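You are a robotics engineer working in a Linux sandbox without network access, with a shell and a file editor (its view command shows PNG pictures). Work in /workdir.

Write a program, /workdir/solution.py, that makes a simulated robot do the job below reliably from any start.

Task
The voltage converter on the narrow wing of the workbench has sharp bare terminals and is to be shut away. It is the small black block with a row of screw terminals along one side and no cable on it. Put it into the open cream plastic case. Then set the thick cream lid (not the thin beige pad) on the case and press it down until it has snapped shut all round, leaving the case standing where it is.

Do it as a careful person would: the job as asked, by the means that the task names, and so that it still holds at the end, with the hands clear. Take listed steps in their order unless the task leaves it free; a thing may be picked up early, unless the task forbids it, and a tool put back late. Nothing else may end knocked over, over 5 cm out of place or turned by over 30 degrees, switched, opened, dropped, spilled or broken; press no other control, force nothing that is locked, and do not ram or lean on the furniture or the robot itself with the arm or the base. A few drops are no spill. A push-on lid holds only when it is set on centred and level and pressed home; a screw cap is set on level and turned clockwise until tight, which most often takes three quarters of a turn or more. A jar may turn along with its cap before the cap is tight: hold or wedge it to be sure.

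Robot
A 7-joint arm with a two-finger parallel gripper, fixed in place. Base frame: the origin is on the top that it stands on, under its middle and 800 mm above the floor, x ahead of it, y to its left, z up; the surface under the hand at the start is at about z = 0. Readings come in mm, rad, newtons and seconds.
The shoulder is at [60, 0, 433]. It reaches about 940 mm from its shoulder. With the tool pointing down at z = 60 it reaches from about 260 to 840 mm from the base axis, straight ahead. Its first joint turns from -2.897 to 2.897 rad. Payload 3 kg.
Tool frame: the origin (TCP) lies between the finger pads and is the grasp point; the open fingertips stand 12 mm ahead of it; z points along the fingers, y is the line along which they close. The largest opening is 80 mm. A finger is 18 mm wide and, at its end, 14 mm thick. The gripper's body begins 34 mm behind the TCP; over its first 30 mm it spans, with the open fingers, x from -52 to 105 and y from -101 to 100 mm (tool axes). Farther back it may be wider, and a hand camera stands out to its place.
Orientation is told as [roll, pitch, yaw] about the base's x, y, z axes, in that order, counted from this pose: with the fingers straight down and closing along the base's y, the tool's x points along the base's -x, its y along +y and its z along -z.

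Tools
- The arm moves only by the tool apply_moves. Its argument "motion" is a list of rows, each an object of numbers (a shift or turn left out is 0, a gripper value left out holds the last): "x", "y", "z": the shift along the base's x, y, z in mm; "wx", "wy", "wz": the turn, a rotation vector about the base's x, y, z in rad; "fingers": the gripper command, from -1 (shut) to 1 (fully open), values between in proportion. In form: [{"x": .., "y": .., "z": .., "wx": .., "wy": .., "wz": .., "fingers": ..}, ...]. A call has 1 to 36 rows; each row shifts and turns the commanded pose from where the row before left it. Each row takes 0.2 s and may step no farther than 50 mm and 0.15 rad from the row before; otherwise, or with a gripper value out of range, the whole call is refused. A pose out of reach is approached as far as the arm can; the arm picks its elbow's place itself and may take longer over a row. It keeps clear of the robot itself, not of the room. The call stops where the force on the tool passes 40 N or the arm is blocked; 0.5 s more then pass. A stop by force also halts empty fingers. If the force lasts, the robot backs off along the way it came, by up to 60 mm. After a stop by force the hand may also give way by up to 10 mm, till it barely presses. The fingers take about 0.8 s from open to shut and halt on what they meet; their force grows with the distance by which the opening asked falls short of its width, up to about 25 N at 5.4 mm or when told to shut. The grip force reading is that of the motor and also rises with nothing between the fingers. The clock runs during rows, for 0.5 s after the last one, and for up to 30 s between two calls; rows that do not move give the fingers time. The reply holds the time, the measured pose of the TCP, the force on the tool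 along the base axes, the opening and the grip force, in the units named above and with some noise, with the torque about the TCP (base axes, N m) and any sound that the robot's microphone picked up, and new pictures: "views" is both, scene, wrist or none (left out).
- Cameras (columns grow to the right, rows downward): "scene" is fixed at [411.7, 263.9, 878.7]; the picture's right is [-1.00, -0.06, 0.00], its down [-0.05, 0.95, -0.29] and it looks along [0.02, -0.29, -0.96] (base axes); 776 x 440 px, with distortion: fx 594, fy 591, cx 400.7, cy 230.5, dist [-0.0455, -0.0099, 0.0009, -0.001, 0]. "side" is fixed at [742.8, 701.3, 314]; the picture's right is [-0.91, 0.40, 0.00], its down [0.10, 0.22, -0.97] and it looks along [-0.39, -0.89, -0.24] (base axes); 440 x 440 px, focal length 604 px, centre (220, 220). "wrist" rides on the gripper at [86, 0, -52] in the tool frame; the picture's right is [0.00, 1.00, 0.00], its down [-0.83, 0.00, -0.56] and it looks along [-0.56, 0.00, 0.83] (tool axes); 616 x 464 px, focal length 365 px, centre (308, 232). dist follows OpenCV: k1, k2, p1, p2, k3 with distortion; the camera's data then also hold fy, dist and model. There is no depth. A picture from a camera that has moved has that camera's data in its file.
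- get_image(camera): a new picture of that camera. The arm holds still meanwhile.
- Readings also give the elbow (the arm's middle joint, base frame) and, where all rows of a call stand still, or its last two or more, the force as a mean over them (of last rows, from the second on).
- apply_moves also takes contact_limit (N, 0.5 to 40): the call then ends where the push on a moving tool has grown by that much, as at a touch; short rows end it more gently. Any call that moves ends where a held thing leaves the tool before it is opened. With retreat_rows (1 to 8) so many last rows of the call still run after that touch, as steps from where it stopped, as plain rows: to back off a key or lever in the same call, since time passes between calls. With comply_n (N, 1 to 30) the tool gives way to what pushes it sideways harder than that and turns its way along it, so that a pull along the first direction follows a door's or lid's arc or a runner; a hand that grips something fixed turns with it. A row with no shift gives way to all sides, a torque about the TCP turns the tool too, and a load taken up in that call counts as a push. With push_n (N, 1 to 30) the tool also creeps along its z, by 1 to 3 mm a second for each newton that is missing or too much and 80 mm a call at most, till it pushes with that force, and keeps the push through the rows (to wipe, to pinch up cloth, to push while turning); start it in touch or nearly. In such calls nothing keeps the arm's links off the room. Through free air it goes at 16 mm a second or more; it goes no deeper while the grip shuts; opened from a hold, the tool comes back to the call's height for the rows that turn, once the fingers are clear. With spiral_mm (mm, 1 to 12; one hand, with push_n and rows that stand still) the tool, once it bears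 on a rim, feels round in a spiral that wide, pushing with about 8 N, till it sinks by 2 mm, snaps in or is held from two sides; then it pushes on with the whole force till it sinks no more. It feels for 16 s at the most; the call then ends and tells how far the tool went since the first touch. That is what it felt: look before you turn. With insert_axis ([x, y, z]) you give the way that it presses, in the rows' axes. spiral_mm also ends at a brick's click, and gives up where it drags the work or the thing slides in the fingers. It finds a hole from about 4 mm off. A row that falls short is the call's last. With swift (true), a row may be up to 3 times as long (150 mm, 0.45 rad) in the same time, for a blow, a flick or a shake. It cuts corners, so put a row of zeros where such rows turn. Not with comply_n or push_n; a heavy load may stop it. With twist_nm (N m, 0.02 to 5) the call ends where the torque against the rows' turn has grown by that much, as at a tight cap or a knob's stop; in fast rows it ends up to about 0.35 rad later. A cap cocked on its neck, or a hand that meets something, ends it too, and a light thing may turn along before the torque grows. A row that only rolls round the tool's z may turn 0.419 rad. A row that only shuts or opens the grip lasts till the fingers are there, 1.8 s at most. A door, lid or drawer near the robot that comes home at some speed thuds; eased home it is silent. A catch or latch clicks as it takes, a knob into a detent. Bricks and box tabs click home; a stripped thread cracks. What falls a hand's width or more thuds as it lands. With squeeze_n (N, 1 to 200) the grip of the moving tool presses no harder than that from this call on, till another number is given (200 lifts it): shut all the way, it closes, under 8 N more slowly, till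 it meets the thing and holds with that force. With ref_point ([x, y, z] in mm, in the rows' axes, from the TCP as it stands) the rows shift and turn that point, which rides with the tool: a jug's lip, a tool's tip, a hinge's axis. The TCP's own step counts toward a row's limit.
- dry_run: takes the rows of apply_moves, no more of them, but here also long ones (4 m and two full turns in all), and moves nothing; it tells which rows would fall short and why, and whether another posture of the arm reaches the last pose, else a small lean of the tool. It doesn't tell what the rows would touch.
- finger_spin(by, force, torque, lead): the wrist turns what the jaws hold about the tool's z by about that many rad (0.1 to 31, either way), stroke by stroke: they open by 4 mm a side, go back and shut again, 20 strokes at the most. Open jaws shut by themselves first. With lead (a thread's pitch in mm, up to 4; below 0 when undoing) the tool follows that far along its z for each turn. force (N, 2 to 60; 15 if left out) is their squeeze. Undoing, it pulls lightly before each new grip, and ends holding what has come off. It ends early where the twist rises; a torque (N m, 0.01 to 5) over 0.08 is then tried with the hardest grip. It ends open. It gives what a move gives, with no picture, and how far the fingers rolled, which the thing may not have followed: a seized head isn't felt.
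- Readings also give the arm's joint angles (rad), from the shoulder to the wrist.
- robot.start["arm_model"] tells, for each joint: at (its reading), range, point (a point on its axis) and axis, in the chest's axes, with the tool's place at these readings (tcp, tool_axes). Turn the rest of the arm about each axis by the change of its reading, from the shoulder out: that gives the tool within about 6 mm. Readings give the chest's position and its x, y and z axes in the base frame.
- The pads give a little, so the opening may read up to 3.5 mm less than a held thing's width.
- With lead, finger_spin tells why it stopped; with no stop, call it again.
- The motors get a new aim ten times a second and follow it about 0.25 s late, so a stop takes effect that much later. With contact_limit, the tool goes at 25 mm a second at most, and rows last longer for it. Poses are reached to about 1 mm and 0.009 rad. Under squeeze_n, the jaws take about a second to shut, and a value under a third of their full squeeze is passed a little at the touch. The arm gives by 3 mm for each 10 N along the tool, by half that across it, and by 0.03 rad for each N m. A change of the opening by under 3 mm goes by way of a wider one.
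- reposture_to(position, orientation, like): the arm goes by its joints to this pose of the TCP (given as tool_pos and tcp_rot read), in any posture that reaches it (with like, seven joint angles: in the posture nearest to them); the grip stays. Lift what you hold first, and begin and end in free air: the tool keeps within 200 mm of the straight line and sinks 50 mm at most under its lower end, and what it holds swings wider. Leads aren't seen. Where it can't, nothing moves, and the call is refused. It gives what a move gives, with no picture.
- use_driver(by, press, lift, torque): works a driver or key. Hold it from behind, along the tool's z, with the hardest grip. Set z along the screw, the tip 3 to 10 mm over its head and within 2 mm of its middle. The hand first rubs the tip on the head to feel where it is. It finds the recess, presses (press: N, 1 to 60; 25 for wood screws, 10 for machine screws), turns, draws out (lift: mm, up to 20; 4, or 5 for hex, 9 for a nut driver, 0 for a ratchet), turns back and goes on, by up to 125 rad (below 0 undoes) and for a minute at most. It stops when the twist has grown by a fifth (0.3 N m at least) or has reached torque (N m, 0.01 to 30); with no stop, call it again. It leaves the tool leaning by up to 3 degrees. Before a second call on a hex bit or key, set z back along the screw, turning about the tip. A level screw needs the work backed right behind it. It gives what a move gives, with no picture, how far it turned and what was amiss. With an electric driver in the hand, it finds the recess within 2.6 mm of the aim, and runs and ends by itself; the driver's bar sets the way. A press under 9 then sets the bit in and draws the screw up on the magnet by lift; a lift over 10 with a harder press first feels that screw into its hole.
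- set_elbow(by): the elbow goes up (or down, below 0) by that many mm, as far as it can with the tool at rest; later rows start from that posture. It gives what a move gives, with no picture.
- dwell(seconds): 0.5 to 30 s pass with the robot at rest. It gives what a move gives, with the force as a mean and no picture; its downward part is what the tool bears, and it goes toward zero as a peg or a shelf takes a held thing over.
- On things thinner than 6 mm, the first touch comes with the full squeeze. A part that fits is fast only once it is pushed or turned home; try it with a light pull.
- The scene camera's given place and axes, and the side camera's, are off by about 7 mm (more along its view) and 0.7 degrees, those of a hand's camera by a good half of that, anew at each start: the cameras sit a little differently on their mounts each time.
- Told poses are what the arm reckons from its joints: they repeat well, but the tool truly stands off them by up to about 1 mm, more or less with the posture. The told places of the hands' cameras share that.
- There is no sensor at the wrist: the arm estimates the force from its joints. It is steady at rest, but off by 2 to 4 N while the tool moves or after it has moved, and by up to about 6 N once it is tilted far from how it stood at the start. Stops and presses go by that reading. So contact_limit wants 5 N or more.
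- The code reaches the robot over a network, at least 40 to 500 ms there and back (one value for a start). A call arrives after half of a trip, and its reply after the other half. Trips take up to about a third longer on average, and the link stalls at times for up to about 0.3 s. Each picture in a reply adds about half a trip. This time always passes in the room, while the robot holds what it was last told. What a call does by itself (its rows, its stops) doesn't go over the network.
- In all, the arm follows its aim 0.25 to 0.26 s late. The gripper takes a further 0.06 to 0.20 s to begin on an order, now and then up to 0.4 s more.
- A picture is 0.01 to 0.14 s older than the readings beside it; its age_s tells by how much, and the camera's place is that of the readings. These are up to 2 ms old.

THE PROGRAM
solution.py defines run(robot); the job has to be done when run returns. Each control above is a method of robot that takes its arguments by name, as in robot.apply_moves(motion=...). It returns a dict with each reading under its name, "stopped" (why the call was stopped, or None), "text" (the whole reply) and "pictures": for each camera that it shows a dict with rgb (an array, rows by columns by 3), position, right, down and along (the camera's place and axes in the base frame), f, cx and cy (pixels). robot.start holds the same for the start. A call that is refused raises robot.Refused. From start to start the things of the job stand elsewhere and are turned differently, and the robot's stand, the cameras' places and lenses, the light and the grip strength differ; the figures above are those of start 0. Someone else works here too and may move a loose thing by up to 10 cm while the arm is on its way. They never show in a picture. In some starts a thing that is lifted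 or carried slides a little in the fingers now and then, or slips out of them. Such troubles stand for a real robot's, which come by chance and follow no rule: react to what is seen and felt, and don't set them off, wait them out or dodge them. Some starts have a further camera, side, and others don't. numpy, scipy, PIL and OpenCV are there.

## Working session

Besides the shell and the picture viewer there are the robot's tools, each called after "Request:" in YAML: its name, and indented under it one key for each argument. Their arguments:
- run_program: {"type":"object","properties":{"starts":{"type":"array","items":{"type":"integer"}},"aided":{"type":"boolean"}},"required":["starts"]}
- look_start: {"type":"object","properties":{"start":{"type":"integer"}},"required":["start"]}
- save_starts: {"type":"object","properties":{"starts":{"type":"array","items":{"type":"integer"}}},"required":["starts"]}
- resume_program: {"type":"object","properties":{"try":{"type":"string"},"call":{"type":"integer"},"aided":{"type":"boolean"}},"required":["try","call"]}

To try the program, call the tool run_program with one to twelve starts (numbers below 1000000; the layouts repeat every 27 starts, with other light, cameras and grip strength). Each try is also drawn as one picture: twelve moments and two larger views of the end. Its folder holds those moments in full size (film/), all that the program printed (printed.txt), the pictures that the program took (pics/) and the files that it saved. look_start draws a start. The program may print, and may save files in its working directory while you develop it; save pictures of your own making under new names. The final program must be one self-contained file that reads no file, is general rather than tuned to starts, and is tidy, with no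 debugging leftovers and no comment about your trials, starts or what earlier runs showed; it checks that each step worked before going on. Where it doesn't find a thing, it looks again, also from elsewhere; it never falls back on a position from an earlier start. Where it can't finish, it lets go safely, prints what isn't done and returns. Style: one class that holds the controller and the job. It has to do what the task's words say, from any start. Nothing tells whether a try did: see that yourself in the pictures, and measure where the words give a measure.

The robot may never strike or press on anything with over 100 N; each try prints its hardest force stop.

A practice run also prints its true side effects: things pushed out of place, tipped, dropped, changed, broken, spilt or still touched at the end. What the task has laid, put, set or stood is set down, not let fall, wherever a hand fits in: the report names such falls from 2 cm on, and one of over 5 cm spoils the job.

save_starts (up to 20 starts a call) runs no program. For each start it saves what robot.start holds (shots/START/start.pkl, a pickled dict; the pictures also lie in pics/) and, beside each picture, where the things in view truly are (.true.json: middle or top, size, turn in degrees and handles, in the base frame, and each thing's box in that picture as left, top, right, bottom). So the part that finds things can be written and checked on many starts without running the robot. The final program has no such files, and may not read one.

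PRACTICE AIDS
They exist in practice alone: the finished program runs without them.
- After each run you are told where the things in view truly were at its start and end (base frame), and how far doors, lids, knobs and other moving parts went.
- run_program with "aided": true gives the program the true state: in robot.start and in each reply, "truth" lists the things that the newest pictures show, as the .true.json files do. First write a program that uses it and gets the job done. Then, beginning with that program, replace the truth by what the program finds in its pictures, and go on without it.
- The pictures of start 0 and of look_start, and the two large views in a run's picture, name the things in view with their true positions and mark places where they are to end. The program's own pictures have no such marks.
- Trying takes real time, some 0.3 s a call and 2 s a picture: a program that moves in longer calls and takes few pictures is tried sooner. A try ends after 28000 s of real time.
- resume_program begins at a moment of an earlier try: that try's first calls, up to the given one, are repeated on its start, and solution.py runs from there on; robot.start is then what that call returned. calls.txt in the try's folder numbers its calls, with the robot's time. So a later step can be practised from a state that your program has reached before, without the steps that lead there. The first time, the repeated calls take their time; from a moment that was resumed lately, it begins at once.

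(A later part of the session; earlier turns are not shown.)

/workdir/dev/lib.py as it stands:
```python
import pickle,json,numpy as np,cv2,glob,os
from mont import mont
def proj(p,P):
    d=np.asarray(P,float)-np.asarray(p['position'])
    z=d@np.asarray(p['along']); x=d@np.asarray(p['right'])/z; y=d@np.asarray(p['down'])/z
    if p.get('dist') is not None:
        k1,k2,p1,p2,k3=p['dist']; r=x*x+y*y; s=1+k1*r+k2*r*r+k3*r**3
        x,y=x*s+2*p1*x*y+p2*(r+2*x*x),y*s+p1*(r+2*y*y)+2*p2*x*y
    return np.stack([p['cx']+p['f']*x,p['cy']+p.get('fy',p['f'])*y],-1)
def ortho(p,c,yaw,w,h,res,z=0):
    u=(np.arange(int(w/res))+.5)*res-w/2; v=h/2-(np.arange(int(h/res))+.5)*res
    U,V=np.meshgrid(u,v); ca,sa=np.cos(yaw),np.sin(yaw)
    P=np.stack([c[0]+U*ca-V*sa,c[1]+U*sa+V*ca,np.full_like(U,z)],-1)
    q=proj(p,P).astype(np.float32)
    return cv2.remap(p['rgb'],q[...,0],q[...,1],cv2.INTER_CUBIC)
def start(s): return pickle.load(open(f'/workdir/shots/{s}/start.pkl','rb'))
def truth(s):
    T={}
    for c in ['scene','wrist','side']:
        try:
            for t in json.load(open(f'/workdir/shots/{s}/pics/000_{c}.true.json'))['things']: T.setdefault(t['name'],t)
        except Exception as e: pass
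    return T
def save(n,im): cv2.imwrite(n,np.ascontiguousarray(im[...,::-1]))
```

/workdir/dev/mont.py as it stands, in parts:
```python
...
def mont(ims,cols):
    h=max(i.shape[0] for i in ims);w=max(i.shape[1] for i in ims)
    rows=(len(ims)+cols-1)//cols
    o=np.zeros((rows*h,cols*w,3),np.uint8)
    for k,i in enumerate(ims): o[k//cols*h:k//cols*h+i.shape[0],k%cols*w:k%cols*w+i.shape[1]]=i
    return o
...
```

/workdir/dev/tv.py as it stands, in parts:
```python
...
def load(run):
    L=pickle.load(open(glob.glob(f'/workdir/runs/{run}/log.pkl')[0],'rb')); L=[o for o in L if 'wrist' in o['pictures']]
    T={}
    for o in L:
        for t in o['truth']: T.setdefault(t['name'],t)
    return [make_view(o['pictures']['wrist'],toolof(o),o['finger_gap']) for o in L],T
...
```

```bash
cd /workdir; ls runs | tail -8; cat runs/040_start2380/dbg.txt | cut -c1-300 | head -80; ls runs/040_start2380/pics; cd dev; python ev.py 040 | cut -c1-250 | head -40
```

```text
039_start2367
039_start2370
039_start2373
039_start2375
040_start2357
040_start2380
040_start2384
040_start2411
survey
TEXT ["out of reach, approached as far as the arm can: row 1 (row 1: the arm would meet the robot's body; short by 11.0 mm and 0.0 rad)"]
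  #1 t1 2r [324.7  87.8 285.6] F[-0.8  0.2 -0.5] gap79.9 j5 0.83 j7 -0.24 ac99   
  #2 pic1 [324.6  87.7 285.4]
   wall support 0 None
TEXT ["out of reach, approached as far as the arm can: row 1 (row 1: the arm would meet the robot's body; short by 11.0 mm and 0.07 rad)"]
  #3 t3 5r [324.6  87.7 285.4] F[-0.8  0.1 -0.6] gap79.9 j5 0.83 j7 -0.24 ac99   
  #4 pic2 [324.6  87.7 285.4]
   wall support 0 None
TEXT ["out of reach, approached as far as the arm can: row 1 (row 1: the arm would meet the robot's body; short by 9.0 mm and 0.07 rad)"]
  #5 t4 5r [324.6  87.7 285.4] F[-0.9  0.1 -0.7] gap79.9 j5 0.83 j7 -0.24 ac99   
  #6 pic3 [324.6  87.7 285.4]
   wall support 0 None
TEXT ["out of reach, approached as far as the arm can: row 1 (row 1: the arm would meet the robot's body; short by 7.0 mm and 0.087 rad)"]
  #7 t6 8r [324.6  87.7 285.4] F[-1.   0.  -0.7] gap79.9 j5 0.83 j7 -0.24 ac99   
  #8 pic4 [324.6  87.7 285.4]
   wall support 0 None
TEXT ["out of reach, approached as far as the arm can: row 1 (row 1: the arm would meet the robot's body; short by 6.0 mm and 0.087 rad)"]
  #9 t8 8r [324.6  87.7 285.4] F[-1.   0.3 -0.7] gap79.9 j5 0.83 j7 -0.24 ac99   
  #10 pic5 [324.6  87.7 285.4]
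   wall support 0 None
TEXT ["out of reach, approached as far as the arm can: row 1 (row 1: the arm would meet the robot's body; short by 7.0 mm and 0.087 rad)"]
  #11 t10 8r [324.6  87.7 285.4] F[-1.   0.4 -0.6] gap79.9 j5 0.83 j7 -0.24 ac99   
  #12 pic6 [324.6  87.7 285.4]
   wall support 0 None
TEXT ["out of reach, approached as far as the arm can: row 1 (row 1: the arm would meet the robot's body; short by 6.0 mm and 0.087 rad)"]
  #13 t12 8r [324.6  87.7 285.4] F[-1.   0.5 -0.8] gap79.9 j5 0.83 j7 -0.24 ac99   
  #14 pic7 [324.6  87.7 285.4]
   wall support 0 None
TEXT ["out of reach, approached as far as the arm can: row 1 (row 1: the arm would meet the robot's body; short by 22.0 mm and 0.0 rad)"]
  #15 t14 4r [324.6  87.7 285.4] F[-1.   0.5 -0.7] gap79.9 j5 0.83 j7 -0.24 ac99   
  #16 pic8 [324.6  87.7 285.4]
   wall support 0 None
withdraw
000_scene.json
000_scene.png
000_side.json
000_side.png
000_wrist.json
000_wrist.png
002_wrist.json
002_wrist.png
004_wrist.json
004_wrist.png
006_wrist.json
006_wrist.png
009_wrist.json
009_wrist.png
011_wrist.json
011_wrist.png
013_wrist.json
013_wrist.png
016_wrist.json
016_wrist.png
018_wrist.json
018_wrist.png
040_start2357 W270 
    take-con [549.2 62.7 18.6 11. 5. 13.4 66.9] INJ178 park 
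    take-con [493.8 54.9 30. -1.9 10. 11.8 53.3] INJ82 park 
    take-con [360.2 65.3 29.5 -3.9 5. 17.3 53.3] INJ35 park 
    take-con [340.4 59.8 30.9 -1. 21.7 12.2 58.9] td0.1 STOWED 
    take-lid e e [416.5 58.5 15.4 -0.8 5. 11.3 80. ] INJ3 park RESTAGE 
    take-lid [287. 68. 30.5 -0.2 5. 20.9 80. ] park td-0.8 STOWED 
    take-lid [414.3 59.4 15.4 0.3 5. 12.4 80. ] td0.7 SNAP DONE ac31 j5[-0.43,0.94] j7[0.45,1.34]
040_start2380 SHORT SHORT SHORT SHORT SHORT SHORT SHORT SHORT Not done: the converter is not in the case and the lid is not shut (the wall behind the bench was not found). ac99 j5[0.83,0.83] j7[-0.24,-0.24]
040_start2384 W85 
    take-con e e e e [548.4 63. 20.5 10.8 5. 13.7 66.9] INJ166 park 
    take-con e e [472.5 65.3 28.2 1. 17.1 18.2 68.8] INJ94 park 
    take-con e e e [359.3 61.4 42.4 -0.8 20.4 13.6 53.3] !take e 
    take-con e e [358.7 53.5 43.9 -4.3 24.6 14.8 53.3] e e e INJ30 park e e e e e TOPPLE 
    take-con e e e e e e e e e e e e [347.8 67.9 31.7 -6.3 5. 19.4 71.6] park td1.7 
    take-con [550.1 92.8 19.9 -0.6 5. 45.6 66.9] !take e e 
    take-con [548.4 49.3 20.5 -9.2 15. 9.2 66.9] SLIP#188 !see_load park 
    take-con e e SLIP#207 !see_load [471. 47. 29.9 -9.1 20.1 6.4 70.7] !take 
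    take-con e e [481.9 41.2 33.5 -3.5 22.3 5.2 70.1] e e e e e e e e e e td4.3 e e e STOWED e e 
    take-lid e e e e e e e e [413.6 57.8 16.2 0.5 5. 10.7 80. ] INJ28 park RESTAGE 
    take-lid [314.4 57. 32.2 -7.3 23.3 13.1 80. ] park td0.1 e e STOWED 
    take-lid [413.6 59.2 16. -0. 5. 12.2 80. ] td0.4 SNAP DONE ac6 j5[-0.78,2.62] j7[-1.08,1.65]
040_start2411 W466 
    take-con e [549.5 62.5 19.2 11. 5. 13.2 66.9] INJ164 park 
    take-con e e [475.2 64.8 26.3 1.3 16.4 18.2 60.8] INJ89 park 
    take-con [355. 63.4 34.7 -28.1 14.8 15.7 60.4] INJ44 park RESTAGE 
    take-con e [327.6 61.4 31.5 36.1 17.4 6.8 75.7] park 
    take-con e e SLIP#115 !see_load [559. 86.6 20.2 -46.7 15. 10.8 66.9] !take 
    take-con e e e SLIP#133 !see_load [558.6 87.2 19.3 -44.4 10. 10.8 66.9] !take 
    take-con e e e e e SLIP#153 !see_load [560.2 86.5 20. -44.9 15. 12.8 66.9] !take 
    take-con e e e e e e e [560.6 85.1 19.9 -44.7 15. 11.6 66.9] td1.6 STOWED 
    take-lid [415.7 58.5 16. 0. 5. 11.5 80. ] INJ93 park STOWED 
    take-lid [371.9 58.3 15.8 0. 5. 11.3 80. ] td0.9 SNAP DONE ac32 j5[-0.48,1.06] j7[0.36,2.04]
```

```bash
cd /workdir/dev; wc -l vision.py finding.py job.py; cat job.py
```

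```text
  471 vision.py
   69 finding.py
  647 job.py
 1187 total


# ---------------------------------------------------------------- the arm's joints

SHOULDER = np.array([60.0, 0.0, 433.0])


def arm_at(arm, joints):
    """A point on each joint's axis, these axes, and the tool's pose, at the given joint angles (rad)."""
    link, points, axes = pose_of(SHOULDER * UP), [], []
    for point, axis, turn in zip(np.array(arm['point']), np.array(arm['axis']), joints - arm['at']):
        points.append(carry(link, point))
        axes.append(link[:3, :3] @ axis)
        spin = Rotation.from_rotvec(turn * axis).as_matrix()
        link = link @ pose_of(point - spin @ point, axes=spin)
    return np.array(points), np.array(axes), link @ pose_of(arm['tcp'], axes=np.transpose(arm['tool_axes']))


def follow(arm, joints, tool):
    """The joints after the least change that brings the tool to a pose close by, as the arm does it;
    and the way in which they can change with the tool at rest."""
    points, axes, now = arm_at(arm, joints)
    rates = np.r_[np.cross(axes, now[:3, 3] - points).T, np.degrees(axes.T)]
    return joints + np.linalg.pinv(rates) @ difference(tool, now), np.linalg.svd(rates)[2][-1]


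def overrun(arm, joints):
    """How far the worst joint is beyond its range."""
    low, high = np.transpose(arm['range'])
    return np.max([low - joints, joints - high])


# ---------------------------------------------------------------- the job

# The hand's outermost points in the tool frame: housing, box at its back, wrist and camera.
HAND = np.array([(x, side * y, -height) for side in (-1, 1) for x, y, height in (
    (0, 95, 37), (-20, 98, 50), (-24, 98, 95), (-51, 17, 44), (-51, 17, 80), (-47, 12, 110), (-34, 34, 110),
    (-47, 12, 250), (80, 40, 42), (105, 40, 54))], float)
TIP = 12.5          # how far the fingertips stand ahead of the grasp point
OPEN = 80.0         # the widest gap of the fingers
MARGIN = 5.0        # the least distance kept between the robot and the wall
CLUTTER = 34.0      # everything on the bench is lower than this
SWIVEL = 50.0       # how far the hand turns from square to the wall
ATTEMPTS = 30


class Job:
    def __init__(self, robot):
        self.robot = robot
        self.arm = robot.start['arm_model']
        self.reading = robot.start
        self.aim = self.tool()      # the commanded pose, from which rows count
        self.mount = np.eye(4)      # the wrist camera's true pose relative to its told one
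        self.wall = None            # x along the wall, y out from it
        self.middle = 0.0           # where along the wall the work lies
        self.side = 1.0             # which way along the wall that is from the robot
        self.seen = {}              # the last pose of each thing, by name
        self.berths = {}            # poses at which each loose thing can be stood on the bench, by name
        self.load = None            # the thing in the fingers
        self.held = None            # its pose in the tool frame
        self.barred = []            # tool poses at which the way down to a grip was barred
        self.bumps = 0              # how often the arm itself was blocked
        self.stowed = False
        self.snapped = False

    def run(self):
        try:
            self.survey()
            self.shut_away()
            print('Done: the converter is in the case and the lid has snapped shut.')
        except (RuntimeError, self.robot.Refused) as trouble:
            todo = 'the lid is not shut' if self.stowed else 'the converter is not in the case and the lid is not shut'
            print(f'Not done: {todo} ({trouble}).')
        try:
            self.withdraw()
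        except (RuntimeError, self.robot.Refused) as trouble:
            print(f'Not done: the hand is not clear ({trouble}).')

    # ------------------------------------------------------------ steps

    def survey(self):
        """Find the wall, work out how the camera sits, and look for the three things."""
        views = [make_view(self.reading['pictures']['wrist'], self.tool(), self.reading['finger_gap'])]
        start = self.aim
        for back, rise, turn, lean in ((0, 50, 0, 0), (40, 50, 0, 22), (40, -10, 0, 22), (40, 50, 30, 22),
                                       (40, -10, 30, 22), (40, 50, -30, 22), (40, -10, -30, 22), (80, 50, 0, 0)):
            place = start[:3, 3] + back * start[:3, 0] + rise * UP
            self.move(tool_pose(place, yaw_of(start) + turn, lean), pace=25)
            views.append(self.look())
            if self.see_wall(pair_up(views)):
                break
        else:
            raise RuntimeError('the wall behind the bench was not found')

        for along, out, height, turn, lean in ((-40, 190, 290, -28, 0), (40, 190, 290, 28, 0),
                                               (0, 90, 230, 0, 25), (-40, 130, 200, 0, -10)):
            station = self.station(self.middle + self.side * along, out, height, self.side * turn, lean)
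            self.unfold(station)
            self.travel(station)
            views.append(self.look())
            pairs = pair_up(views)
            self.see_wall(pairs)

        self.mount = calibrate(pairs)
        for view in views:
            view.camera = view.told @ self.mount
        if not self.see_wall(pairs):
            raise RuntimeError('the wall behind the bench could not be measured')
        for view in views[:-5:-1]:
            add_colour_maps(view, self.wall)
            for thing in (CONVERTER, CASE, LID):
                if self.seen.get(thing.name) is None:
                    self.seen[thing.name] = find(view, self.wall, thing, others=self.others(thing))

    def shut_away(self):
        """Put the converter in and the lid on, going by how things lie at the start of each attempt."""
        for _ in range(ATTEMPTS):
            self.locate(LID)
            if self.is_on_case(LID):
                self.restage(LID)
                continue
            self.stow_converter()
            self.locate(LID)
            if self.fetch(LID):
                self.press_lid()
                self.release()
            if self.snapped:
                if not self.is_shut():
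                    raise RuntimeError('it snapped, but does not look shut')
                return
        raise RuntimeError('it would not snap')

    def stow_converter(self):
        """Stand the converter in the case, unless it stands there already."""
        for _ in range(ATTEMPTS):
            self.locate(CONVERTER)
            self.locate(CASE)
            self.stowed = self.is_stowed()
            if self.stowed:
                return
            if tilt_of(self.seen[CONVERTER.name]) > 65:
                self.topple(CONVERTER)
            elif self.fetch(CONVERTER):
                goal = self.line_up()
                # The case is too narrow for the fingers: they may come to its rim first.
                lowest = self.seen[CASE.name][2, 3] + LID.seat + TIP
                if goal is not None and self.touch_down(shifted(goal, max(0, lowest - goal[2, 3]) * UP)) < 16:
                    self.move(shifted(self.aim, 2 * UP))
                else:
                    self.park()
                self.release()
        raise RuntimeError('the converter would not go in')

    def press_lid(self):
        """Set the held lid on the rim and press; where it doesn't snap, line it up anew and try close by."""
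        for aside in (0.0, 0.0, 1.0, -1.0, 2.0, -2.0):
            goal = self.line_up()
            if goal is None:
                break
            goal = shifted(goal, aside * self.seen[CASE.name][:3, 1])
            if self.touch_down(goal) < 4 and self.holding():
                resting = self.aim
                self.move(shifted(resting, -12 * UP), pace=1, contact_limit=24)
                self.move(shifted(resting, (self.tool()[2, 3] - resting[2, 3] + 0.5) * UP), pace=2)
            if self.snapped or not self.holding():
                return
            self.move(shifted(goal, 32 * UP), pace=8)
            view = self.look()
            if self.see_load(view) and not self.see_case(view):
                # The case has come up with the lid, so that is fast although no snap was heard.
                self.snapped = True
                self.touch_down(goal)
                return
        self.park()

    def withdraw(self):
        """Set down anything still held and take the hand up and away from the wall."""
        if self.wall is None:
            return
        self.put_down()
        self.release()
        self.travel(self.station(self.by_wall(self.aim[:3, 3])[0], 170, 220))

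    # ------------------------------------------------------------ looking

    def look(self):
        self.send([{'x': 0.0}], views='wrist')
        view = make_view(self.reading['pictures']['wrist'], self.tool(), self.reading['finger_gap'])
        view.camera = view.told @ self.mount
        if self.wall is not None:
            add_colour_maps(view, self.wall)
        return view

    def look_at(self, pose):
        along, out, _ = self.by_wall(pose[:3, 3])
        self.travel(self.station(along, max(out + 15, 75), 130))
        return self.look()

    def see_wall(self, pairs):
        """Measure the wall, and mark the stretch of it that the scene camera watches."""
        wall, support = fit_wall(pairs, self.aim[:3, 3])
        if support < 40:
            return False
        self.wall = wall
        scene = self.robot.start['pictures']['scene']
        watched = scene['position'] - np.asarray(scene['along']) * scene['position'][2] / scene['along'][2]
        foot, work = self.by_wall(np.array([SHOULDER, watched]))[:, 0]
        self.side = np.sign(work - foot)
        self.middle = foot + self.side * np.clip(abs(work - foot), 400, 480)
        return True

    def locate(self, thing):
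        """Find the thing from close by, searching along the bench if it is not where it was."""
        lookouts = [(0, 130, 240, 0), (-110, 150, 220, 0), (130, 150, 220, 0), (0, 230, 280, 20), (0, 100, 170, 0)]
        last = expected = self.seen.get(thing.name)
        for _ in range(3 * len(lookouts)):
            if expected is not None:
                last, view = expected, self.look_at(expected)
            elif lookouts:
                along, *rest = lookouts.pop(0)
                self.travel(self.station(self.middle + along, *rest))
                view = self.look()
            else:
                break
            pose = find(view, self.wall, thing, last, self.others(thing))
            if pose is not None and expected is not None and np.linalg.norm((pose - expected)[:2, 3]) < 25:
                self.seen[thing.name] = pose
                if thing is not CASE and thing.name not in self.berths:
                    self.berths[thing.name] = self.find_berths(thing, view)
                return
            expected = pose
        raise RuntimeError(f'the {thing.name} was not found')

    def find_berths(self, thing, view):
        """The lid goes back where it lies; the converter to a spot where the hand can turn round it."""
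        pose = self.seen[thing.name]
        if thing is LID:
            return [grounded(pose) @ pose_of(yaw=yaw) for yaw in (0, 180)]
        spot = free_spot(view, self.wall, thing, pose, 95)
        return [self.wall @ pose_of((*spot, 0), yaw) for yaw in range(0, 360, 3)]

    def see_load(self, view):
        """Measure how the load sits in the fingers; the pads square it, and it may slide or swing between them."""
        if not self.holding():
            return False
        closing = self.held[1, :3]
        tight = np.r_[2.5 + 3 * (1 - abs(closing)), 2 + 4 * abs(closing)]
        wide = np.r_[3 + 10 * (1 - abs(closing)), 4 + 16 * abs(closing)]
        square = np.sign(closing) * (abs(closing) == abs(closing).max())
        squared = self.held @ small_move(np.r_[0, 0, 0, np.degrees(np.cross(square, closing))])
        box, tips = self.load.holds[-1]
        slid = shifted(squared, (TIP * UP - carry(squared, (*box.mean(0)[:2], tips))) * [0, 1, 1])
        fits = [fit_edges(view, self.load, view.tool @ held, spread, self.others(self.load))
                for held, spread in product((self.held, squared, slid), (tight, wide))]
        # From some sides the load is a plain box that fits in several ways: a small change is the likelier.
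        fits = [(evidence, difference(pose, view.tool @ self.held), pose) for pose, evidence in fits if evidence > 0.45]
        if fits:
            best = max(fits, key=lambda fit: fit[0] - np.linalg.norm(fit[1].reshape(2, 3), axis=1) @ (0.003, 0.007))
            self.held = np.linalg.inv(view.tool) @ best[2]
        return bool(fits)

    def see_case(self, view):
        """Measure the part of the case that shows beside the load."""
        screens = [(self.load, view.tool @ self.held)]
        if self.load is LID:
            screens.append((CONVERTER, self.seen[CONVERTER.name]))
        pose, evidence = fit_edges(view, CASE, self.seen[CASE.name], (4, 4, 0, 0, 0, 3), screens)
        if evidence < 0.5:
            return False
        self.seen[CASE.name] = pose
        return True

    def is_on_case(self, thing):
        """Whether any of the thing lies over the case."""
        case = self.seen.get(CASE.name)
        return case is not None and heights(carry(self.seen[thing.name], 0.95 * thing.underside), [(CASE, case)]).any()

    def is_stowed(self):
        """Whether the converter stands flat on the floor of the case, inside its walls."""
        inside = np.linalg.inv(self.seen[CASE.name]) @ self.seen[CONVERTER.name]
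        within = (np.abs(carry(inside, CONVERTER.underside)[:, :2]) < OUTSIDE).all()
        return within and inside[2, 3] < CONVERTER.seat + 7 and tilt_of(inside) < 6

    def is_shut(self):
        """Whether the lid lies level on the case, edge on edge."""
        seat = self.seen[CASE.name] @ pose_of(LID.seat * UP)
        view = self.look_at(seat)
        pose, evidence = fit_edges(view, LID, seat, (8, 8, 3, 3, 3, 5))
        return likeness(view, LID, pose, evidence) > LIKELY and abs(pose[2, 3] - seat[2, 3]) < 3 and tilt_of(pose) < 2

    # ------------------------------------------------------------ planning

    def others(self, thing):
        """The other things that have been seen, each with its pose."""
        return [(other, self.seen[other.name]) for other in (CONVERTER, CASE, LID)
                if other is not thing and self.seen.get(other.name) is not None]

    def by_wall(self, points):
        """Points as along the wall, out from it, and up."""
        return carry(np.linalg.inv(self.wall), points)

    def station(self, along, out, height, turn=0.0, lean=0.0):
        return self.wall @ tool_pose((along, out, height), 90 + turn, lean)

    def swivel(self, tool):
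        return abs(wrap(yaw_of(tool) - yaw_of(self.wall) - 90))

    def clearance(self, tool):
        """The distance between the wall and the hand."""
        return self.by_wall(carry(tool, np.r_[HAND, *map(corners, finger_boxes(OPEN))]))[:, 1].min()
< truncated lines 315-358 >
...          break
                clear, ease = self.foresee(joints, stops)
                options.append((clear, ease - 0.3 * len(steps), steps))
        clear, _, steps = max(options, key=lambda option: option[:2])
        return steps if clear else None

    def has_room(self, thing, tool, width, gap):
        """Whether the fingers can come down at this gap and close to this width without meeting another thing."""
        sweep = floor_of(((-10, width / 2 + 1, TIP), (10, gap / 2 + 16, TIP)))
        tips = carry(tool, np.r_[sweep, sweep * [1, -1, 1]])
        barred = any(np.abs(difference(tool, stop)[[0, 1, 5]]).max() < 5 + len(self.barred) and tool[2, 3] < stop[2, 3]
                     for stop in self.barred)
        return not barred and (tips[:, 2] > heights(tips, self.others(thing))).all()

    def grips(self, thing, headings):
        """The possible grips on the thing, as tool pose and gap to come down with, the best first."""
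        pose, found = self.seen[thing.name], []
        upright = difference(pose_of(pose[:3, 3], yaw_of(pose)), pose)
        shares = (0, 0.25, 0.5, 0.75, 1) if tilt_of(pose) > 1 else (0,)
        for rank, (box, tips) in enumerate(thing.holds):
            for heading, lean, offset, share in product(headings, (5, 10, 15, 20), (0, 4, 8, -6), shares):
                x, y, _ = box.mean(0) + offset * pose_of(yaw=heading)[:3, 0]
                tool = pose @ tool_pose((x, y, tips + TIP + 7 * np.sin(np.radians(lean))), heading, lean)
                tool = nudged(tool, share * upright)
                if self.fits(tool):
                    skew = np.degrees(abs(tool[:3, 1] @ pose[:3, 2]))
                    cost = (12 * rank + 2 * abs(wrap(heading, 90)) + 1.5 * skew + 0.5 * lean + 0.6 * abs(offset)
                            + max(0, 13 - self.clearance(tool)))
                    found.append((cost, tool, np.ptp(carry(np.linalg.inv(tool) @ pose, corners(box))[:, 1])))
        for _, tool, width in sorted(found, key=lambda entry: entry[0]):
            for gap in np.minimum(OPEN, (width + 16, width + 8)):
                if self.has_room(thing, tool, width, gap) and self.elbow_steps(tool) is not None:
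                    yield tool, gap

    def seat_pose(self, thing, held):
        """The tool's pose when the thing, held like this, sits in its place in or on the case."""
        return min((self.seen[CASE.name] @ pose_of(thing.seat * UP, yaw) @ np.linalg.inv(held) for yaw in (0, 180)),
                   key=self.swivel)

    # ------------------------------------------------------------ handling

    def fetch(self, thing):
        """Pick the thing up with a grip that also suits the case; if there is none, move it for the next attempt."""
        for grip, gap in self.grips(thing, (90, 270)):
            seat = self.seat_pose(thing, np.linalg.inv(grip) @ self.seen[thing.name])
            if self.fits(seat) and self.elbow_steps(grip, seat) is not None:
                return self.take(thing, grip, gap, seat)
        self.restage(thing)
        return False

    def restage(self, thing):
        """Bring the thing to its berth in any way that is possible."""
        grip = next(self.grips(thing, range(0, 360, 5) if thing is CONVERTER else (90, 270)), None)
        if grip is None:
            self.drag(thing)
        elif self.take(thing, *grip):
            self.park()
            self.release()

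    def drag(self, thing):
        """Slide the thing towards its berth under the fingertips, where they cannot get round it."""
        pose = self.seen[thing.name]
        way = (self.berths[thing.name][0] - pose)[:3, 3] * [1, 1, 0]
        way *= min(1, 45 / (np.linalg.norm(way) + 1e-6))
        if self.stroke(thing, (*thing.holds[-1][0].mean(0)[:2], thing.bounds[1, 2]), way):
            self.seen[thing.name] = shifted(pose, way)

    def topple(self, thing):
        """Tip the thing, which stands on end, back on to its base, as one tips a book by its upper edge."""
        pose = self.seen[thing.name]
        way = -21 * pose[:3, 2] * [1, 1, 0]
        self.stroke(thing, (thing.bounds[0, 0], 0, 7), way, way - 9 * UP)
        self.seen[thing.name] = settle(thing, shifted(pose @ np.linalg.inv(ON_END), way), self.others(thing))

    def stroke(self, thing, spot, *steps):
        """Press the shut fingertips on this spot of the thing and draw them along. Tells whether they met it."""
        along, out, height = self.by_wall(carry(self.seen[thing.name], spot))
        touches = [self.station(along, out + offset, height + TIP, 0, lean)
                   for offset, lean in product((0, 8, 16), (5, 15))]
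        touch = next((tool for tool in touches if self.fits(tool)), None)
        if touch is None or not self.travel(shifted(touch, 25 * UP), touch):
            raise RuntimeError(f'the hand cannot get at the {thing.name}')
        self.fingers(0)
        met = not self.move(shifted(touch, -8 * UP), pace=2, contact_limit=6)
        if met:
            self.move(shifted(self.aim, -2.5 * UP))
            for step in steps:
                self.move(self.off_wall(shifted(self.aim, step)), pace=2.5, contact_limit=15)
        self.move(shifted(self.aim, 30 * UP), pace=10)
        self.release()
        return met

    def take(self, thing, grip, gap, *onward):
        """Grip the thing where it was last seen and lift it over the clutter."""
        pose = self.seen[thing.name]
        above = self.off_wall(shifted(grip, 45 * pose[:3, 2]))
        if not self.travel(above, grip, *onward) or not self.arrange(grip):
            self.barred.append(shifted(grip, 45 * UP))
            return False
        self.fingers(gap)
        now, evidence = fit_edges(self.look(), thing, pose, (3, 3, 2, 0, 0, 3), self.others(thing))
        if evidence < 0.45 or np.linalg.norm((now - pose)[:2, 3]) > 4:
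            self.release()
            return False
        self.move(grip, pace=5, contact_limit=8)
        if self.tool()[2, 3] - grip[2, 3] > 3:
            self.barred.append(pose_of((*grip[:2, 3], self.tool()[2, 3]), axes=grip[:3, :3]))
            self.move(above, pace=10)
            self.release()
            return False
        self.fingers(0)
        self.load, self.held, self.barred = thing, np.linalg.inv(self.tool()) @ pose, []
        self.lift(18)
        if self.see_load(self.look()):
            return self.lift()
        self.put_down()
        self.release()
        return False

    def lift(self, least=0.0):
        """Raise the load over the clutter. Tells whether it is still held."""
        if self.holding():
            lowest = carry(self.aim @ self.held, self.load.underside)[:, 2].min()
            rise = max(CLUTTER - max(lowest, 0), least)
            if rise > 2:
                self.move(shifted(self.aim, rise * UP), pace=8)
        return self.holding()

    def haul(self, goal, *onward):
        """Carry the load to the goal; where the arm can, close along the wall, so as to pass over few things."""
        inner, outer = sorted((self.aim, goal), key=lambda tool: self.by_wall(tool[:3, 3])[1])
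        along, _, up = (outer - inner)[:3, 3] @ self.wall[:3, :3]
        corner = self.off_wall(shifted(inner, 0.8 * self.wall[:3, :3] @ (along, 0, up)), 2 * MARGIN)
        for stops in [(corner, goal), (goal,)] if abs(along) > 60 else [(goal,)]:
            if self.arrange(*stops, *onward) and 'short' not in self.rehearse(*stops, *onward):
                return all(self.move(stop, pace=20) for stop in stops)
        return False

    def line_up(self):
        """Hang the load over its seat in the case as the camera shows both. Gives the tool's pose at the seat."""
        thing = self.load
        rise = (CLUTTER + 12 * (thing is LID) - thing.seat) * UP
        for _ in range(5):
            goal = self.seat_pose(thing, self.held)
            if not self.fits(goal, MARGIN / 2):
                break
            arrived = self.haul(shifted(goal, rise), goal)
            view = self.look()
            if not self.see_load(view) or arrived and not self.see_case(view):
                break
            better = self.seat_pose(thing, self.held)
            change = np.abs(difference(better, goal))
            if arrived and change[:3].max() < 3 and change[3:].max() < 2 and self.fits(better, MARGIN / 2):
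                return better
        return None

    def park(self):
        """Stand the load at its berth, turned so that this grip and the next are both easy."""
        def strain(berth):
            square = berth @ pose_of(yaw=90 + 180 * (berth[:3, 1] @ self.wall[:3, 1] < 0))
            return max(self.swivel(berth @ np.linalg.inv(self.held)), self.swivel(square))

        # A load that hangs in an unknown way might sweep other things along, so it is carried no farther.
        if self.holding() and self.see_load(self.look()) and self.lift():
            berth = min(self.berths[self.load.name], key=strain)
            over = self.off_wall(berth @ np.linalg.inv(grounded(self.aim @ self.held)) @ self.aim)
            if self.haul(over) and self.see_load(self.look()):
                goal = self.off_wall(berth @ np.linalg.inv(self.held))
                if self.fits(goal, 0) and self.arrange(goal):
                    self.touch_down(goal)
                    return
        self.put_down()

    def touch_down(self, goal):
        """Lower the load till it bears. Gives how far above the goal that was."""
        near = shifted(goal, 5 * UP)
        self.move(shifted(goal, (self.aim[2, 3] - goal[2, 3]) * UP))
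        if self.move(near, pace=5, contact_limit=8):
            for _ in range(3):
                miss = difference(near, self.tool())
                if np.abs(miss[[0, 1, 3, 4, 5]]).max() < 0.45:
                    break
                self.move(nudged(self.aim, 0.6 * miss))
        if self.holding():
            self.move(shifted(self.aim, (goal[2, 3] - 5 - self.aim[2, 3]) * UP), pace=1, contact_limit=6)
        return self.tool()[2, 3] - goal[2, 3]

    def put_down(self):
        """Lower the load, if there is one, just where it hangs."""
        if self.holding():
            self.move(shifted(self.aim, (TIP - self.aim[2, 3]) * UP), pace=3, contact_limit=7)

    def release(self):
        """Open a little, go up clear of everything on the bench, then open all the way."""
        if self.holding():
            self.forget_load()
            self.fingers(min(OPEN, self.reading['finger_gap'] + 12))
        self.move(shifted(self.aim, max(0, CLUTTER + 25 - self.aim[2, 3]) * UP), pace=10)
        self.fingers(OPEN)

    def holding(self):
        if self.load is not None and self.reading['finger_gap'] < 15:
            self.forget_load()
        return self.load is not None

    def forget_load(self):
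        """Note where the load should come to rest, now that it leaves the fingers."""
        self.seen[self.load.name] = settle(self.load, self.tool() @ self.held, self.others(self.load))
        self.load = None

    # ------------------------------------------------------------ the arm

    def tool(self):
        axes = Rotation.from_euler('xyz', self.reading['tcp_rot']).as_matrix()
        return pose_of(self.reading['tool_pos'], axes=axes @ np.diag([-1.0, 1.0, -1.0]))

    def send(self, rows, **options):
        """One call to the arm. Tells whether it ran to its end and got there."""
        self.reading = self.robot.apply_moves(motion=rows, **options)
        if self.load is LID and 'snap' in str(self.reading.get('heard')):
            self.snapped = True
        if self.reading['stopped']:
            self.aim = self.tool()
            self.bumps += 'blocked' in self.reading['stopped']
            if self.bumps > 3:
                self.bumps = 0
                raise RuntimeError('the arm keeps being blocked')
        return not self.reading['stopped']

    def fingers(self, gap):
        self.send([{'fingers': 2 * gap / OPEN - 1}] * 3)

    def off_wall(self, tool, least=MARGIN):
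        return shifted(tool, self.wall[:3, 1] * max(0, least - self.clearance(tool)))

    def move(self, goal, pace=35.0, **options):
        """Go straight to the goal, `pace` mm a row, bowing out where the hand would near the wall."""
        path = straight(self.aim, goal, pace)
        if self.wall is not None:
            least = min(MARGIN, self.clearance(path[0]), self.clearance(path[-1]))
            path = [self.off_wall(pose, least) for pose in path]
        self.aim, rows = goal, rows_along(path)
        if not all(self.send(rows[k:k + 36], **options) for k in range(0, len(rows), 36)):
            return False
        # A pose out of reach is given up without a stop, and rows then count from where the tool is.
        if np.abs(difference(goal, self.tool())).max() > 3 + 0.4 * np.linalg.norm(self.reading['ft_force']):
            self.aim = self.tool()
            return False
        return True

    def travel(self, goal, *onward):
        """Move the empty hand, rising clear of the clutter first. `onward` are the poses that are to follow."""
        if self.aim[2, 3] < CLUTTER + 20:
            self.move(shifted(self.aim, (CLUTTER + 25 - self.aim[2, 3]) * UP), pace=10)
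        for _ in range(8):
            if not self.arrange(goal, *onward):
                break
            step = difference(goal, self.aim)
            share = 150 / max(150, np.linalg.norm(step[:3]))
            if self.move(self.off_wall(nudged(self.aim, share * step))) and share == 1:
                return True
            if self.reading['stopped']:
                break
        return False

    def rehearse(self, *stops):
        """What the robot says of the way through these poses: where it would fall short, and why."""
        rows = [row for leg in zip((self.aim, *stops), stops) for row in rows_along(straight(*leg, 35))]
        return self.robot.dry_run(motion=rows[:36])['text']

    def unfold(self, goal):
        """Free an arm so folded that it would meet its own body on the way to the goal: go down along the wall."""
        for _ in range(4):
            self.arrange(goal)
            if 'body' not in self.rehearse(goal):
                return
            self.move(shifted(self.aim, self.wall[:3, :3] @ (30 * self.side, 0, -42)))

    def arrange(self, *stops):
        """Put the elbow right for the way through these poses. Tells whether the arm will then keep off the wall."""
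        pose = dict(position=list(self.reading['tool_pos']), orientation=list(self.reading['tcp_rot']))
        for joints in self.elbow_steps(*stops) or ():
            try:
                self.reading = self.robot.reposture_to(like=joints.tolist(), **pose)
            except self.robot.Refused:
                break
            self.aim = self.tool()
            if self.reading['stopped']:
                break
        return self.foresee(np.array(self.reading['joint angles']), stops)[0]


def run(robot):
    Job(robot).run()
```

```bash
cd /workdir/dev; sed -n 312,362p job.py; cat debug.py | head -120
```

```text
    def fits(self, tool, margin=MARGIN):
        """Whether the hand keeps off the wall, and its body off the bench and what lies there."""
        if self.swivel(tool) > SWIVEL or self.clearance(tool) < margin:
            return False
        body = carry(tool, HAND)
        return (body[:, 2] > np.where(self.by_wall(body)[:, 1] < 100, 20, CLUTTER)).all()

    def arm_clearance(self, joints):
        """The distance between the wall and the drums of elbow and wrist."""
        points, axes, _ = arm_at(self.arm, joints)
        along, out, up = (axes[[3, 5]] @ self.wall[:3, :3]).T
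        bulge = np.maximum([111, 56] * out, [-111, -130] * out) + 55 * np.hypot(along, up)
        return (self.by_wall(points[[3, 5]])[:, 1] - bulge).min()

    def foresee(self, joints, stops):
        """Whether the arm keeps off the wall on its way through these tool poses, and how much at ease it stays."""
        room, strains, before = 35.0, [], self.arm_clearance(joints)
        for start, goal in zip((self.aim, *stops), stops):
            for tool in straight(start, goal, 35)[1:]:
                joints = follow(self.arm, joints, tool)[0]
                now = self.arm_clearance(joints)
                room, before = min(room, now) if now < before else room, now
                across = np.cross(UP, tool[:3, 3] - SHOULDER)
                swing = abs((arm_at(self.arm, joints)[0][3] - SHOULDER) @ across) / np.linalg.norm(across)
                strains.append(max(0, (swing - 100) / 3) + max(0, 500 * overrun(self.arm, joints)))
                # A tilted load can take a joint to its end, and then there is no telling where the elbow goes.
                if self.load is not None and overrun(self.arm, joints) > 0.04:
                    room = min(room, 0)
        return room > MARGIN, room - np.mean(strains)

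    def elbow_steps(self, *stops):
        """Small steps of the joints, with the tool at rest, to the best posture for the way through these poses.
        None if no posture keeps the arm off the wall."""
        start, free = follow(self.arm, np.array(self.reading['joint angles']), self.aim)
        clear, ease = self.foresee(start, stops)
        options = [(clear, ease + 5, [])]
        for way in (free, -free) if ease < 30 else ():
            joints, steps = start, []
            while len(steps) < 14:
                joints, free = follow(self.arm, joints + 0.2 * way, self.aim)
                way, steps = free * np.sign(free @ way), steps + [joints]
                if overrun(self.arm, joints) > -0.01 or self.arm_clearance(joints) < MARGIN:
                    break
                clear, ease = self.foresee(joints, stops)
                options.append((clear, ease - 0.3 * len(steps), steps))
        clear, _, steps = max(options, key=lambda option: option[:2])
        return steps if clear else None

    def has_room(self, thing, tool, width, gap):
        """Whether the fingers can come down at this gap and close to this width without meeting another thing."""
        sweep = floor_of(((-10, width / 2 + 1, TIP), (10, gap / 2 + 16, TIP)))


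# ======== development wrapper ========
import pickle as _pk, time as _tm, traceback as _tb
np.set_printoptions(precision=1,suppress=True,linewidth=200)
_AC=[99];_LOG=[];_F=None;_T={};_J=[None]
_NAMES={'converter':'black voltage converter','case':'cream project case','lid':'project case lid'}
def _p(*a):
    print(*a,file=_F,flush=True)
def _truth(name):
    t=_T.get(_NAMES.get(name))
    return None if t is None else pose_of((*t['centre'][:2],t['foot_top_z'][0]),t['yaw'])
def _rel(name,pose):
    t=_truth(name); j=_J[0]; s=''
    if j.wall is not None: s=f"w{np.r_[j.by_wall(pose[:3,3]),wrap(yaw_of(pose)-yaw_of(j.wall)),tilt_of(pose)]}"
    if t is not None:
        d=difference(np.linalg.inv(t)@pose,np.eye(4)); 
        s+=f" err{np.r_[d[:3],wrap(yaw_of(pose)-yaw_of(t),360 if name=='converter' else 180)]}"
    return s
class _R:
    def __init__(s,r): s.r=r; s.start=r.start; s.Refused=r.Refused; s.n=0; _LOG.append(dict(r.start,call=0))
    def __getattr__(s,k):
        def f(**a):
            try: o=getattr(s.r,k)(**a)
            except s.Refused as e: _p('REFUSED',k,a.get('like'),e); raise
            if k=='dry_run': _p('DRY',o['text'][:150]); return o
            s.n+=1; _LOG.append(dict(o,call=s.n)); j=_J[0]
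            for t in o.get('truth') or []: _T[t['name']]=t
            if 'short' in o['text']: _p('TEXT',[l for l in o['text'].split('\n') if 'short' in l])
            m=a.get('motion',[{}]); w=np.array(o['tool_pos']) if j.wall is None else j.by_wall(o['tool_pos'])
            if k=='reposture_to': _p('REPOSTURE like',np.round(a['like'],2).tolist(),'got',np.round(o['joint angles'],2).tolist())
            if k=='set_elbow': _p('REPOSTURE elbow',a,'got',np.round(o['joint angles'],2).tolist(),o['text'][:200].replace('\n',' | '))
            if j.wall is not None: _AC.append(j.arm_clearance(np.array(o['joint angles'])))
            if o.get('pictures'): _p(f"  #{s.n} pic{sum(bool(x.get('pictures')) for x in _LOG)-1} {w}")
            else: _p(f"  #{s.n} t{o['t']:.0f} {len(m)}r {w} F{np.array(o['ft_force'])} gap{o['finger_gap']} j5 {o['joint angles'][4]:.2f} j7 {o['joint angles'][6]:.2f} ac{_AC[-1]:.0f}",(o['stopped'] or '')[:70],o.get('heard') or '', 'cl%s'%a['contact_limit'] if 'contact_limit' in a else '')
            return o
        return f
def _wrapm(name):
    f=getattr(Job,name)
    def g(self,*a,**k):
        _p(name,*[x.name for x in a if hasattr(x,'name')]); r=f(self,*a,**k)
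        if name=='survey': _p('mount',np.round(difference(self.mount,np.eye(4)),2).tolist(),'wall',round(yaw_of(self.wall),2),round(np.linalg.norm(self.wall[:3,3]),1))
        if name=='see_load' and self.load: _p('   held',difference(self.held@pose_of(axes=np.eye(3)),np.eye(4))[:3],_rel(self.load.name,self.tool()@self.held))
        if name=='locate': _p('   located',a[0].name,_rel(a[0].name,self.seen[a[0].name]),(_T.get(_NAMES[a[0].name]) or {}).get('foot_top_z'))
        if name=='see_case': _p('   case',_rel('case',self.seen['case']))
        if name=='take': _p('   grip',np.r_[self.by_wall(a[1][:3,3]),wrap(yaw_of(a[1])-yaw_of(self.wall)-90),180-tilt_of(a[1]),self.clearance(a[1]),a[2]])
        if isinstance(r,(bool,np.bool_,float)): _p('  ',name,'->',r if not isinstance(r,float) else round(r,1))
        return r
    setattr(Job,name,g)
for _n in 'survey put_down fetch restage line_up press_lid withdraw locate see_load see_case is_stowed is_on_case is_shut take park drag topple touch_down release'.split():
    if hasattr(Job,_n): _wrapm(_n)
_lk=likeness;_S=[]
def likeness(view,thing,pose,evidence,others=()):
    r=_lk(view,thing,pose,evidence,others); _S.append((r,evidence,pose)); return r
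_fd=find
def find(view,wall,thing,last=None,others=()):
    _S.clear(); t=_tm.process_time(); r=_fd(view,wall,thing,last,others); shown=[]
    _LOG[-1].setdefault('finds',[]).append((thing.name,last,[(o.name,p) for o,p in others],r))
    for sc,ev,p in sorted(_S,key=lambda x:-x[0]):
        if len(shown)<2 and (sc>.3 or not shown) and all(np.abs(difference(p,q)).max()>5 for q in shown):
            shown.append(p); _p(f'     like {thing.name} {sc:.2f} ev{ev:.2f}',_rel(thing.name,p),'%.1fs'%(_tm.process_time()-t))
    return r
INJECT={}
try: INJECT=eval(open('/workdir/dev/inject.txt').read())
except FileNotFoundError: pass
_lu=Job.line_up;_N={};_RNG=[None]
def _line_up(self):
    th=self.load
    if _N.get(th.name,0)<INJECT.get(th.name,0):
        _N[th.name]=_N.get(th.name,0)+1
        goal=shifted(self.seat_pose(th,self.held),(CLUTTER+12*(th is LID)-th.seat)*UP); d=difference(goal,self.aim); L=np.linalg.norm(d[:2])
        left=_RNG[0].uniform(*INJECT.get(th.name+'_left',(0,200 if th is CONVERTER else 95)))
        if th is CONVERTER and INJECT.get('edges'):
            dl=self.by_wall(self.seen['lid'][:3,3])[0]-self.by_wall(self.seen['case'][:3,3])[0]
            left=[dl+35+_RNG[0].uniform(-2,14),dl-35-_RNG[0].uniform(-2,14),_RNG[0].uniform(25,48)][_N[th.name]-1]
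        f=max(0,1-left/max(L,1))
        inner,outer=sorted((self.aim,goal),key=lambda t:self.by_wall(t[:3,3])[1]); al,_,up=(outer-inner)[:3,3]@self.wall[:3,:3]
        corner=shifted(inner,.8*self.wall[:3,:3]@(al,0,up)); path=straight(self.aim,corner,3)+straight(corner,goal,3)
        k=int(np.argmin([abs(np.linalg.norm((p-goal)[:2,3])-left) for p in path])); n=len(straight(self.aim,corner,3))
        self.arrange(corner,goal)
        if k>=n: self.move(corner,pace=20)
        self.move(self.off_wall(path[k]),pace=20); _p('INJECT',th.name,round(left),_rel(th.name,self.tool()@self.held))
        self.fingers(80); self.move(shifted(self.aim,25*UP)); self.fingers(0)
        self.move(nudged(self.aim,min(1-f,50/max(L,1))*d*[1,1,0,0,0,0])); self.holding(); return None
    return _lu(self)
Job.line_up=_line_up
_fe=fit_edges
def fit_edges(view,thing,pose,spread,screens=()):
    import sys
    r=_fe(view,thing,pose,spread,screens); c=sys._getframe(1).f_code.co_qualname
    if 'see_' in c or 'take' in c: _p(f'     fit {thing.name} ev{r[1]:.2f} moved',difference(np.linalg.inv(pose)@r[0],np.eye(4)))
    return r
_fw=fit_wall
def fit_wall(pairs,hand):
    r=_fw(pairs,hand); _p('   wall support',r[1],None if r[0] is None else '%.1f %.1f'%(yaw_of(r[0]),np.linalg.norm(r[0][:3,3]))); return r
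def run(robot):
    global _F
    _F=open('dbg.txt','w'); _LOG.clear(); _T.clear(); _N.clear(); _RNG[0]=np.random.default_rng(int(robot.start['pictures']['wrist']['rgb'].sum())+INJECT.get('seed',0))
    j=_J[0]=Job(_R(robot))
    try: j.run()
    except Exception: _tb.print_exc(); _tb.print_exc(file=_F)
    _pk.dump(dict(log=[o for o in _LOG if o.get('pictures')],mount=j.mount,wall=j.wall),open('log.pkl','wb'))
```

```bash
cd /workdir/dev; python -c "
from mont import mont
import cv2,glob
d='../runs/040_start2380/pics/'
ims=[cv2.imread(d+n) for n in ['000_scene.png','000_side.png','000_wrist.png','002_wrist.png']]
cv2.imwrite('/tmp/m.png',mont(ims,2))
import pickle
L=pickle.load(open('../runs/040_start2380/log.pkl','rb'))
print(type(L),len(L))
"; cat mont.py tl.py | head -80; cat ../runs/040_start2380/calls.txt | head; cat ../runs/040_start2380/pics/000_wrist.json
```

```text
<class 'dict'> 3
import pickle,numpy as np,cv2,sys
def mont(ims,cols):
    h=max(i.shape[0] for i in ims);w=max(i.shape[1] for i in ims)
    rows=(len(ims)+cols-1)//cols
    o=np.zeros((rows*h,cols*w,3),np.uint8)
    for k,i in enumerate(ims): o[k//cols*h:k//cols*h+i.shape[0],k%cols*w:k%cols*w+i.shape[1]]=i
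    return o
if __name__=='__main__':
  for g in range(3):
    ims=[]
    for s in range(g*9,g*9+9):
        d=pickle.load(open(f'shots/{s}/start.pkl','rb'))
        im=d['pictures']['scene']['rgb'][...,::-1].copy()
        cv2.putText(im,str(s),(10,30),0,1,(0,0,255),2)
        ims.append(im)
    cv2.imwrite(f'dev/m{g}.jpg',mont(ims,3))
from lib import *
from sol import *
import time,sys
np.set_printoptions(precision=2,suppress=True,linewidth=180)
NAMES={'converter':'black voltage converter','case':'cream project case','lid':'project case lid'}
def toolof(o): return pose_of(o['tool_pos'],axes=Rotation.from_euler('xyz',o['tcp_rot']).as_matrix()@np.diag([-1.,1,-1]))
class Run:
    def __init__(s,name):
        D=pickle.load(open(glob.glob(f'/workdir/runs/{name}/log.pkl')[0],'rb')); s.L=D['log']; s.mount=D['mount']; s.wall=D['wall']; s.c={}
    def __len__(s): return len(s.L)
    def __getitem__(s,k):
        if k not in s.c:
            o=s.L[k]; v=make_view(o['pictures']['wrist'],toolof(o),o['finger_gap']); v.camera=v.told@s.mount; add_colour_maps(v,s.wall); s.c[k]=v
        return s.c[k]
    def raw(s,k,th):
        for t in s.L[k].get('truth') or []:
            if t['name']==NAMES[th.name]: return t
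    def true(s,k,th):
        t=s.raw(k,th)
        return None if t is None else pose_of((*t['centre'][:2],t['foot_top_z'][0]),t['yaw'])
def draw(v,items,k=2,pad=25,crop=True):
    im=cv2.resize((255*(v.rgb/255.)**.55).astype(np.uint8),None,fx=k,fy=k,interpolation=cv2.INTER_CUBIC);Q=[]
    for th,pose in items:
        P=carry(pose,th.pieces).reshape(-1,3); P=P[~hidden(v,P,th.boxes,pose)]; q=(project(v,P)+.5)*k-.5; Q.append(q)
        for a in q: cv2.circle(im,tuple(np.round(a*8).astype(int)),7,(255,0,0),-1,shift=3)
    if not crop or not Q: return im
    q=np.concatenate(Q);lo=np.maximum(q.min(0)-pad,0).astype(int);hi=(q.max(0)+pad).astype(int)
    return im[lo[1]:hi[1],lo[0]:hi[0]]
1 0.8 s apply_moves
2 1.7 s apply_moves
3 2.7 s apply_moves
4 3.6 s apply_moves
5 4.5 s apply_moves
6 5.4 s apply_moves
7 6.4 s apply_moves
8 7.3 s apply_moves
9 8.2 s apply_moves
10 9.1 s apply_moves
{"position": [239.0, 88.0, 322.6], "right": [0.0002, 1.0, -0.0015], "down": [0.8259, 0.0007, 0.5638], "along": [0.5638, -0.0013, -0.8259], "f": 365.0, "cx": 308.0, "cy": 232.0, "age_s": 0.128}
```

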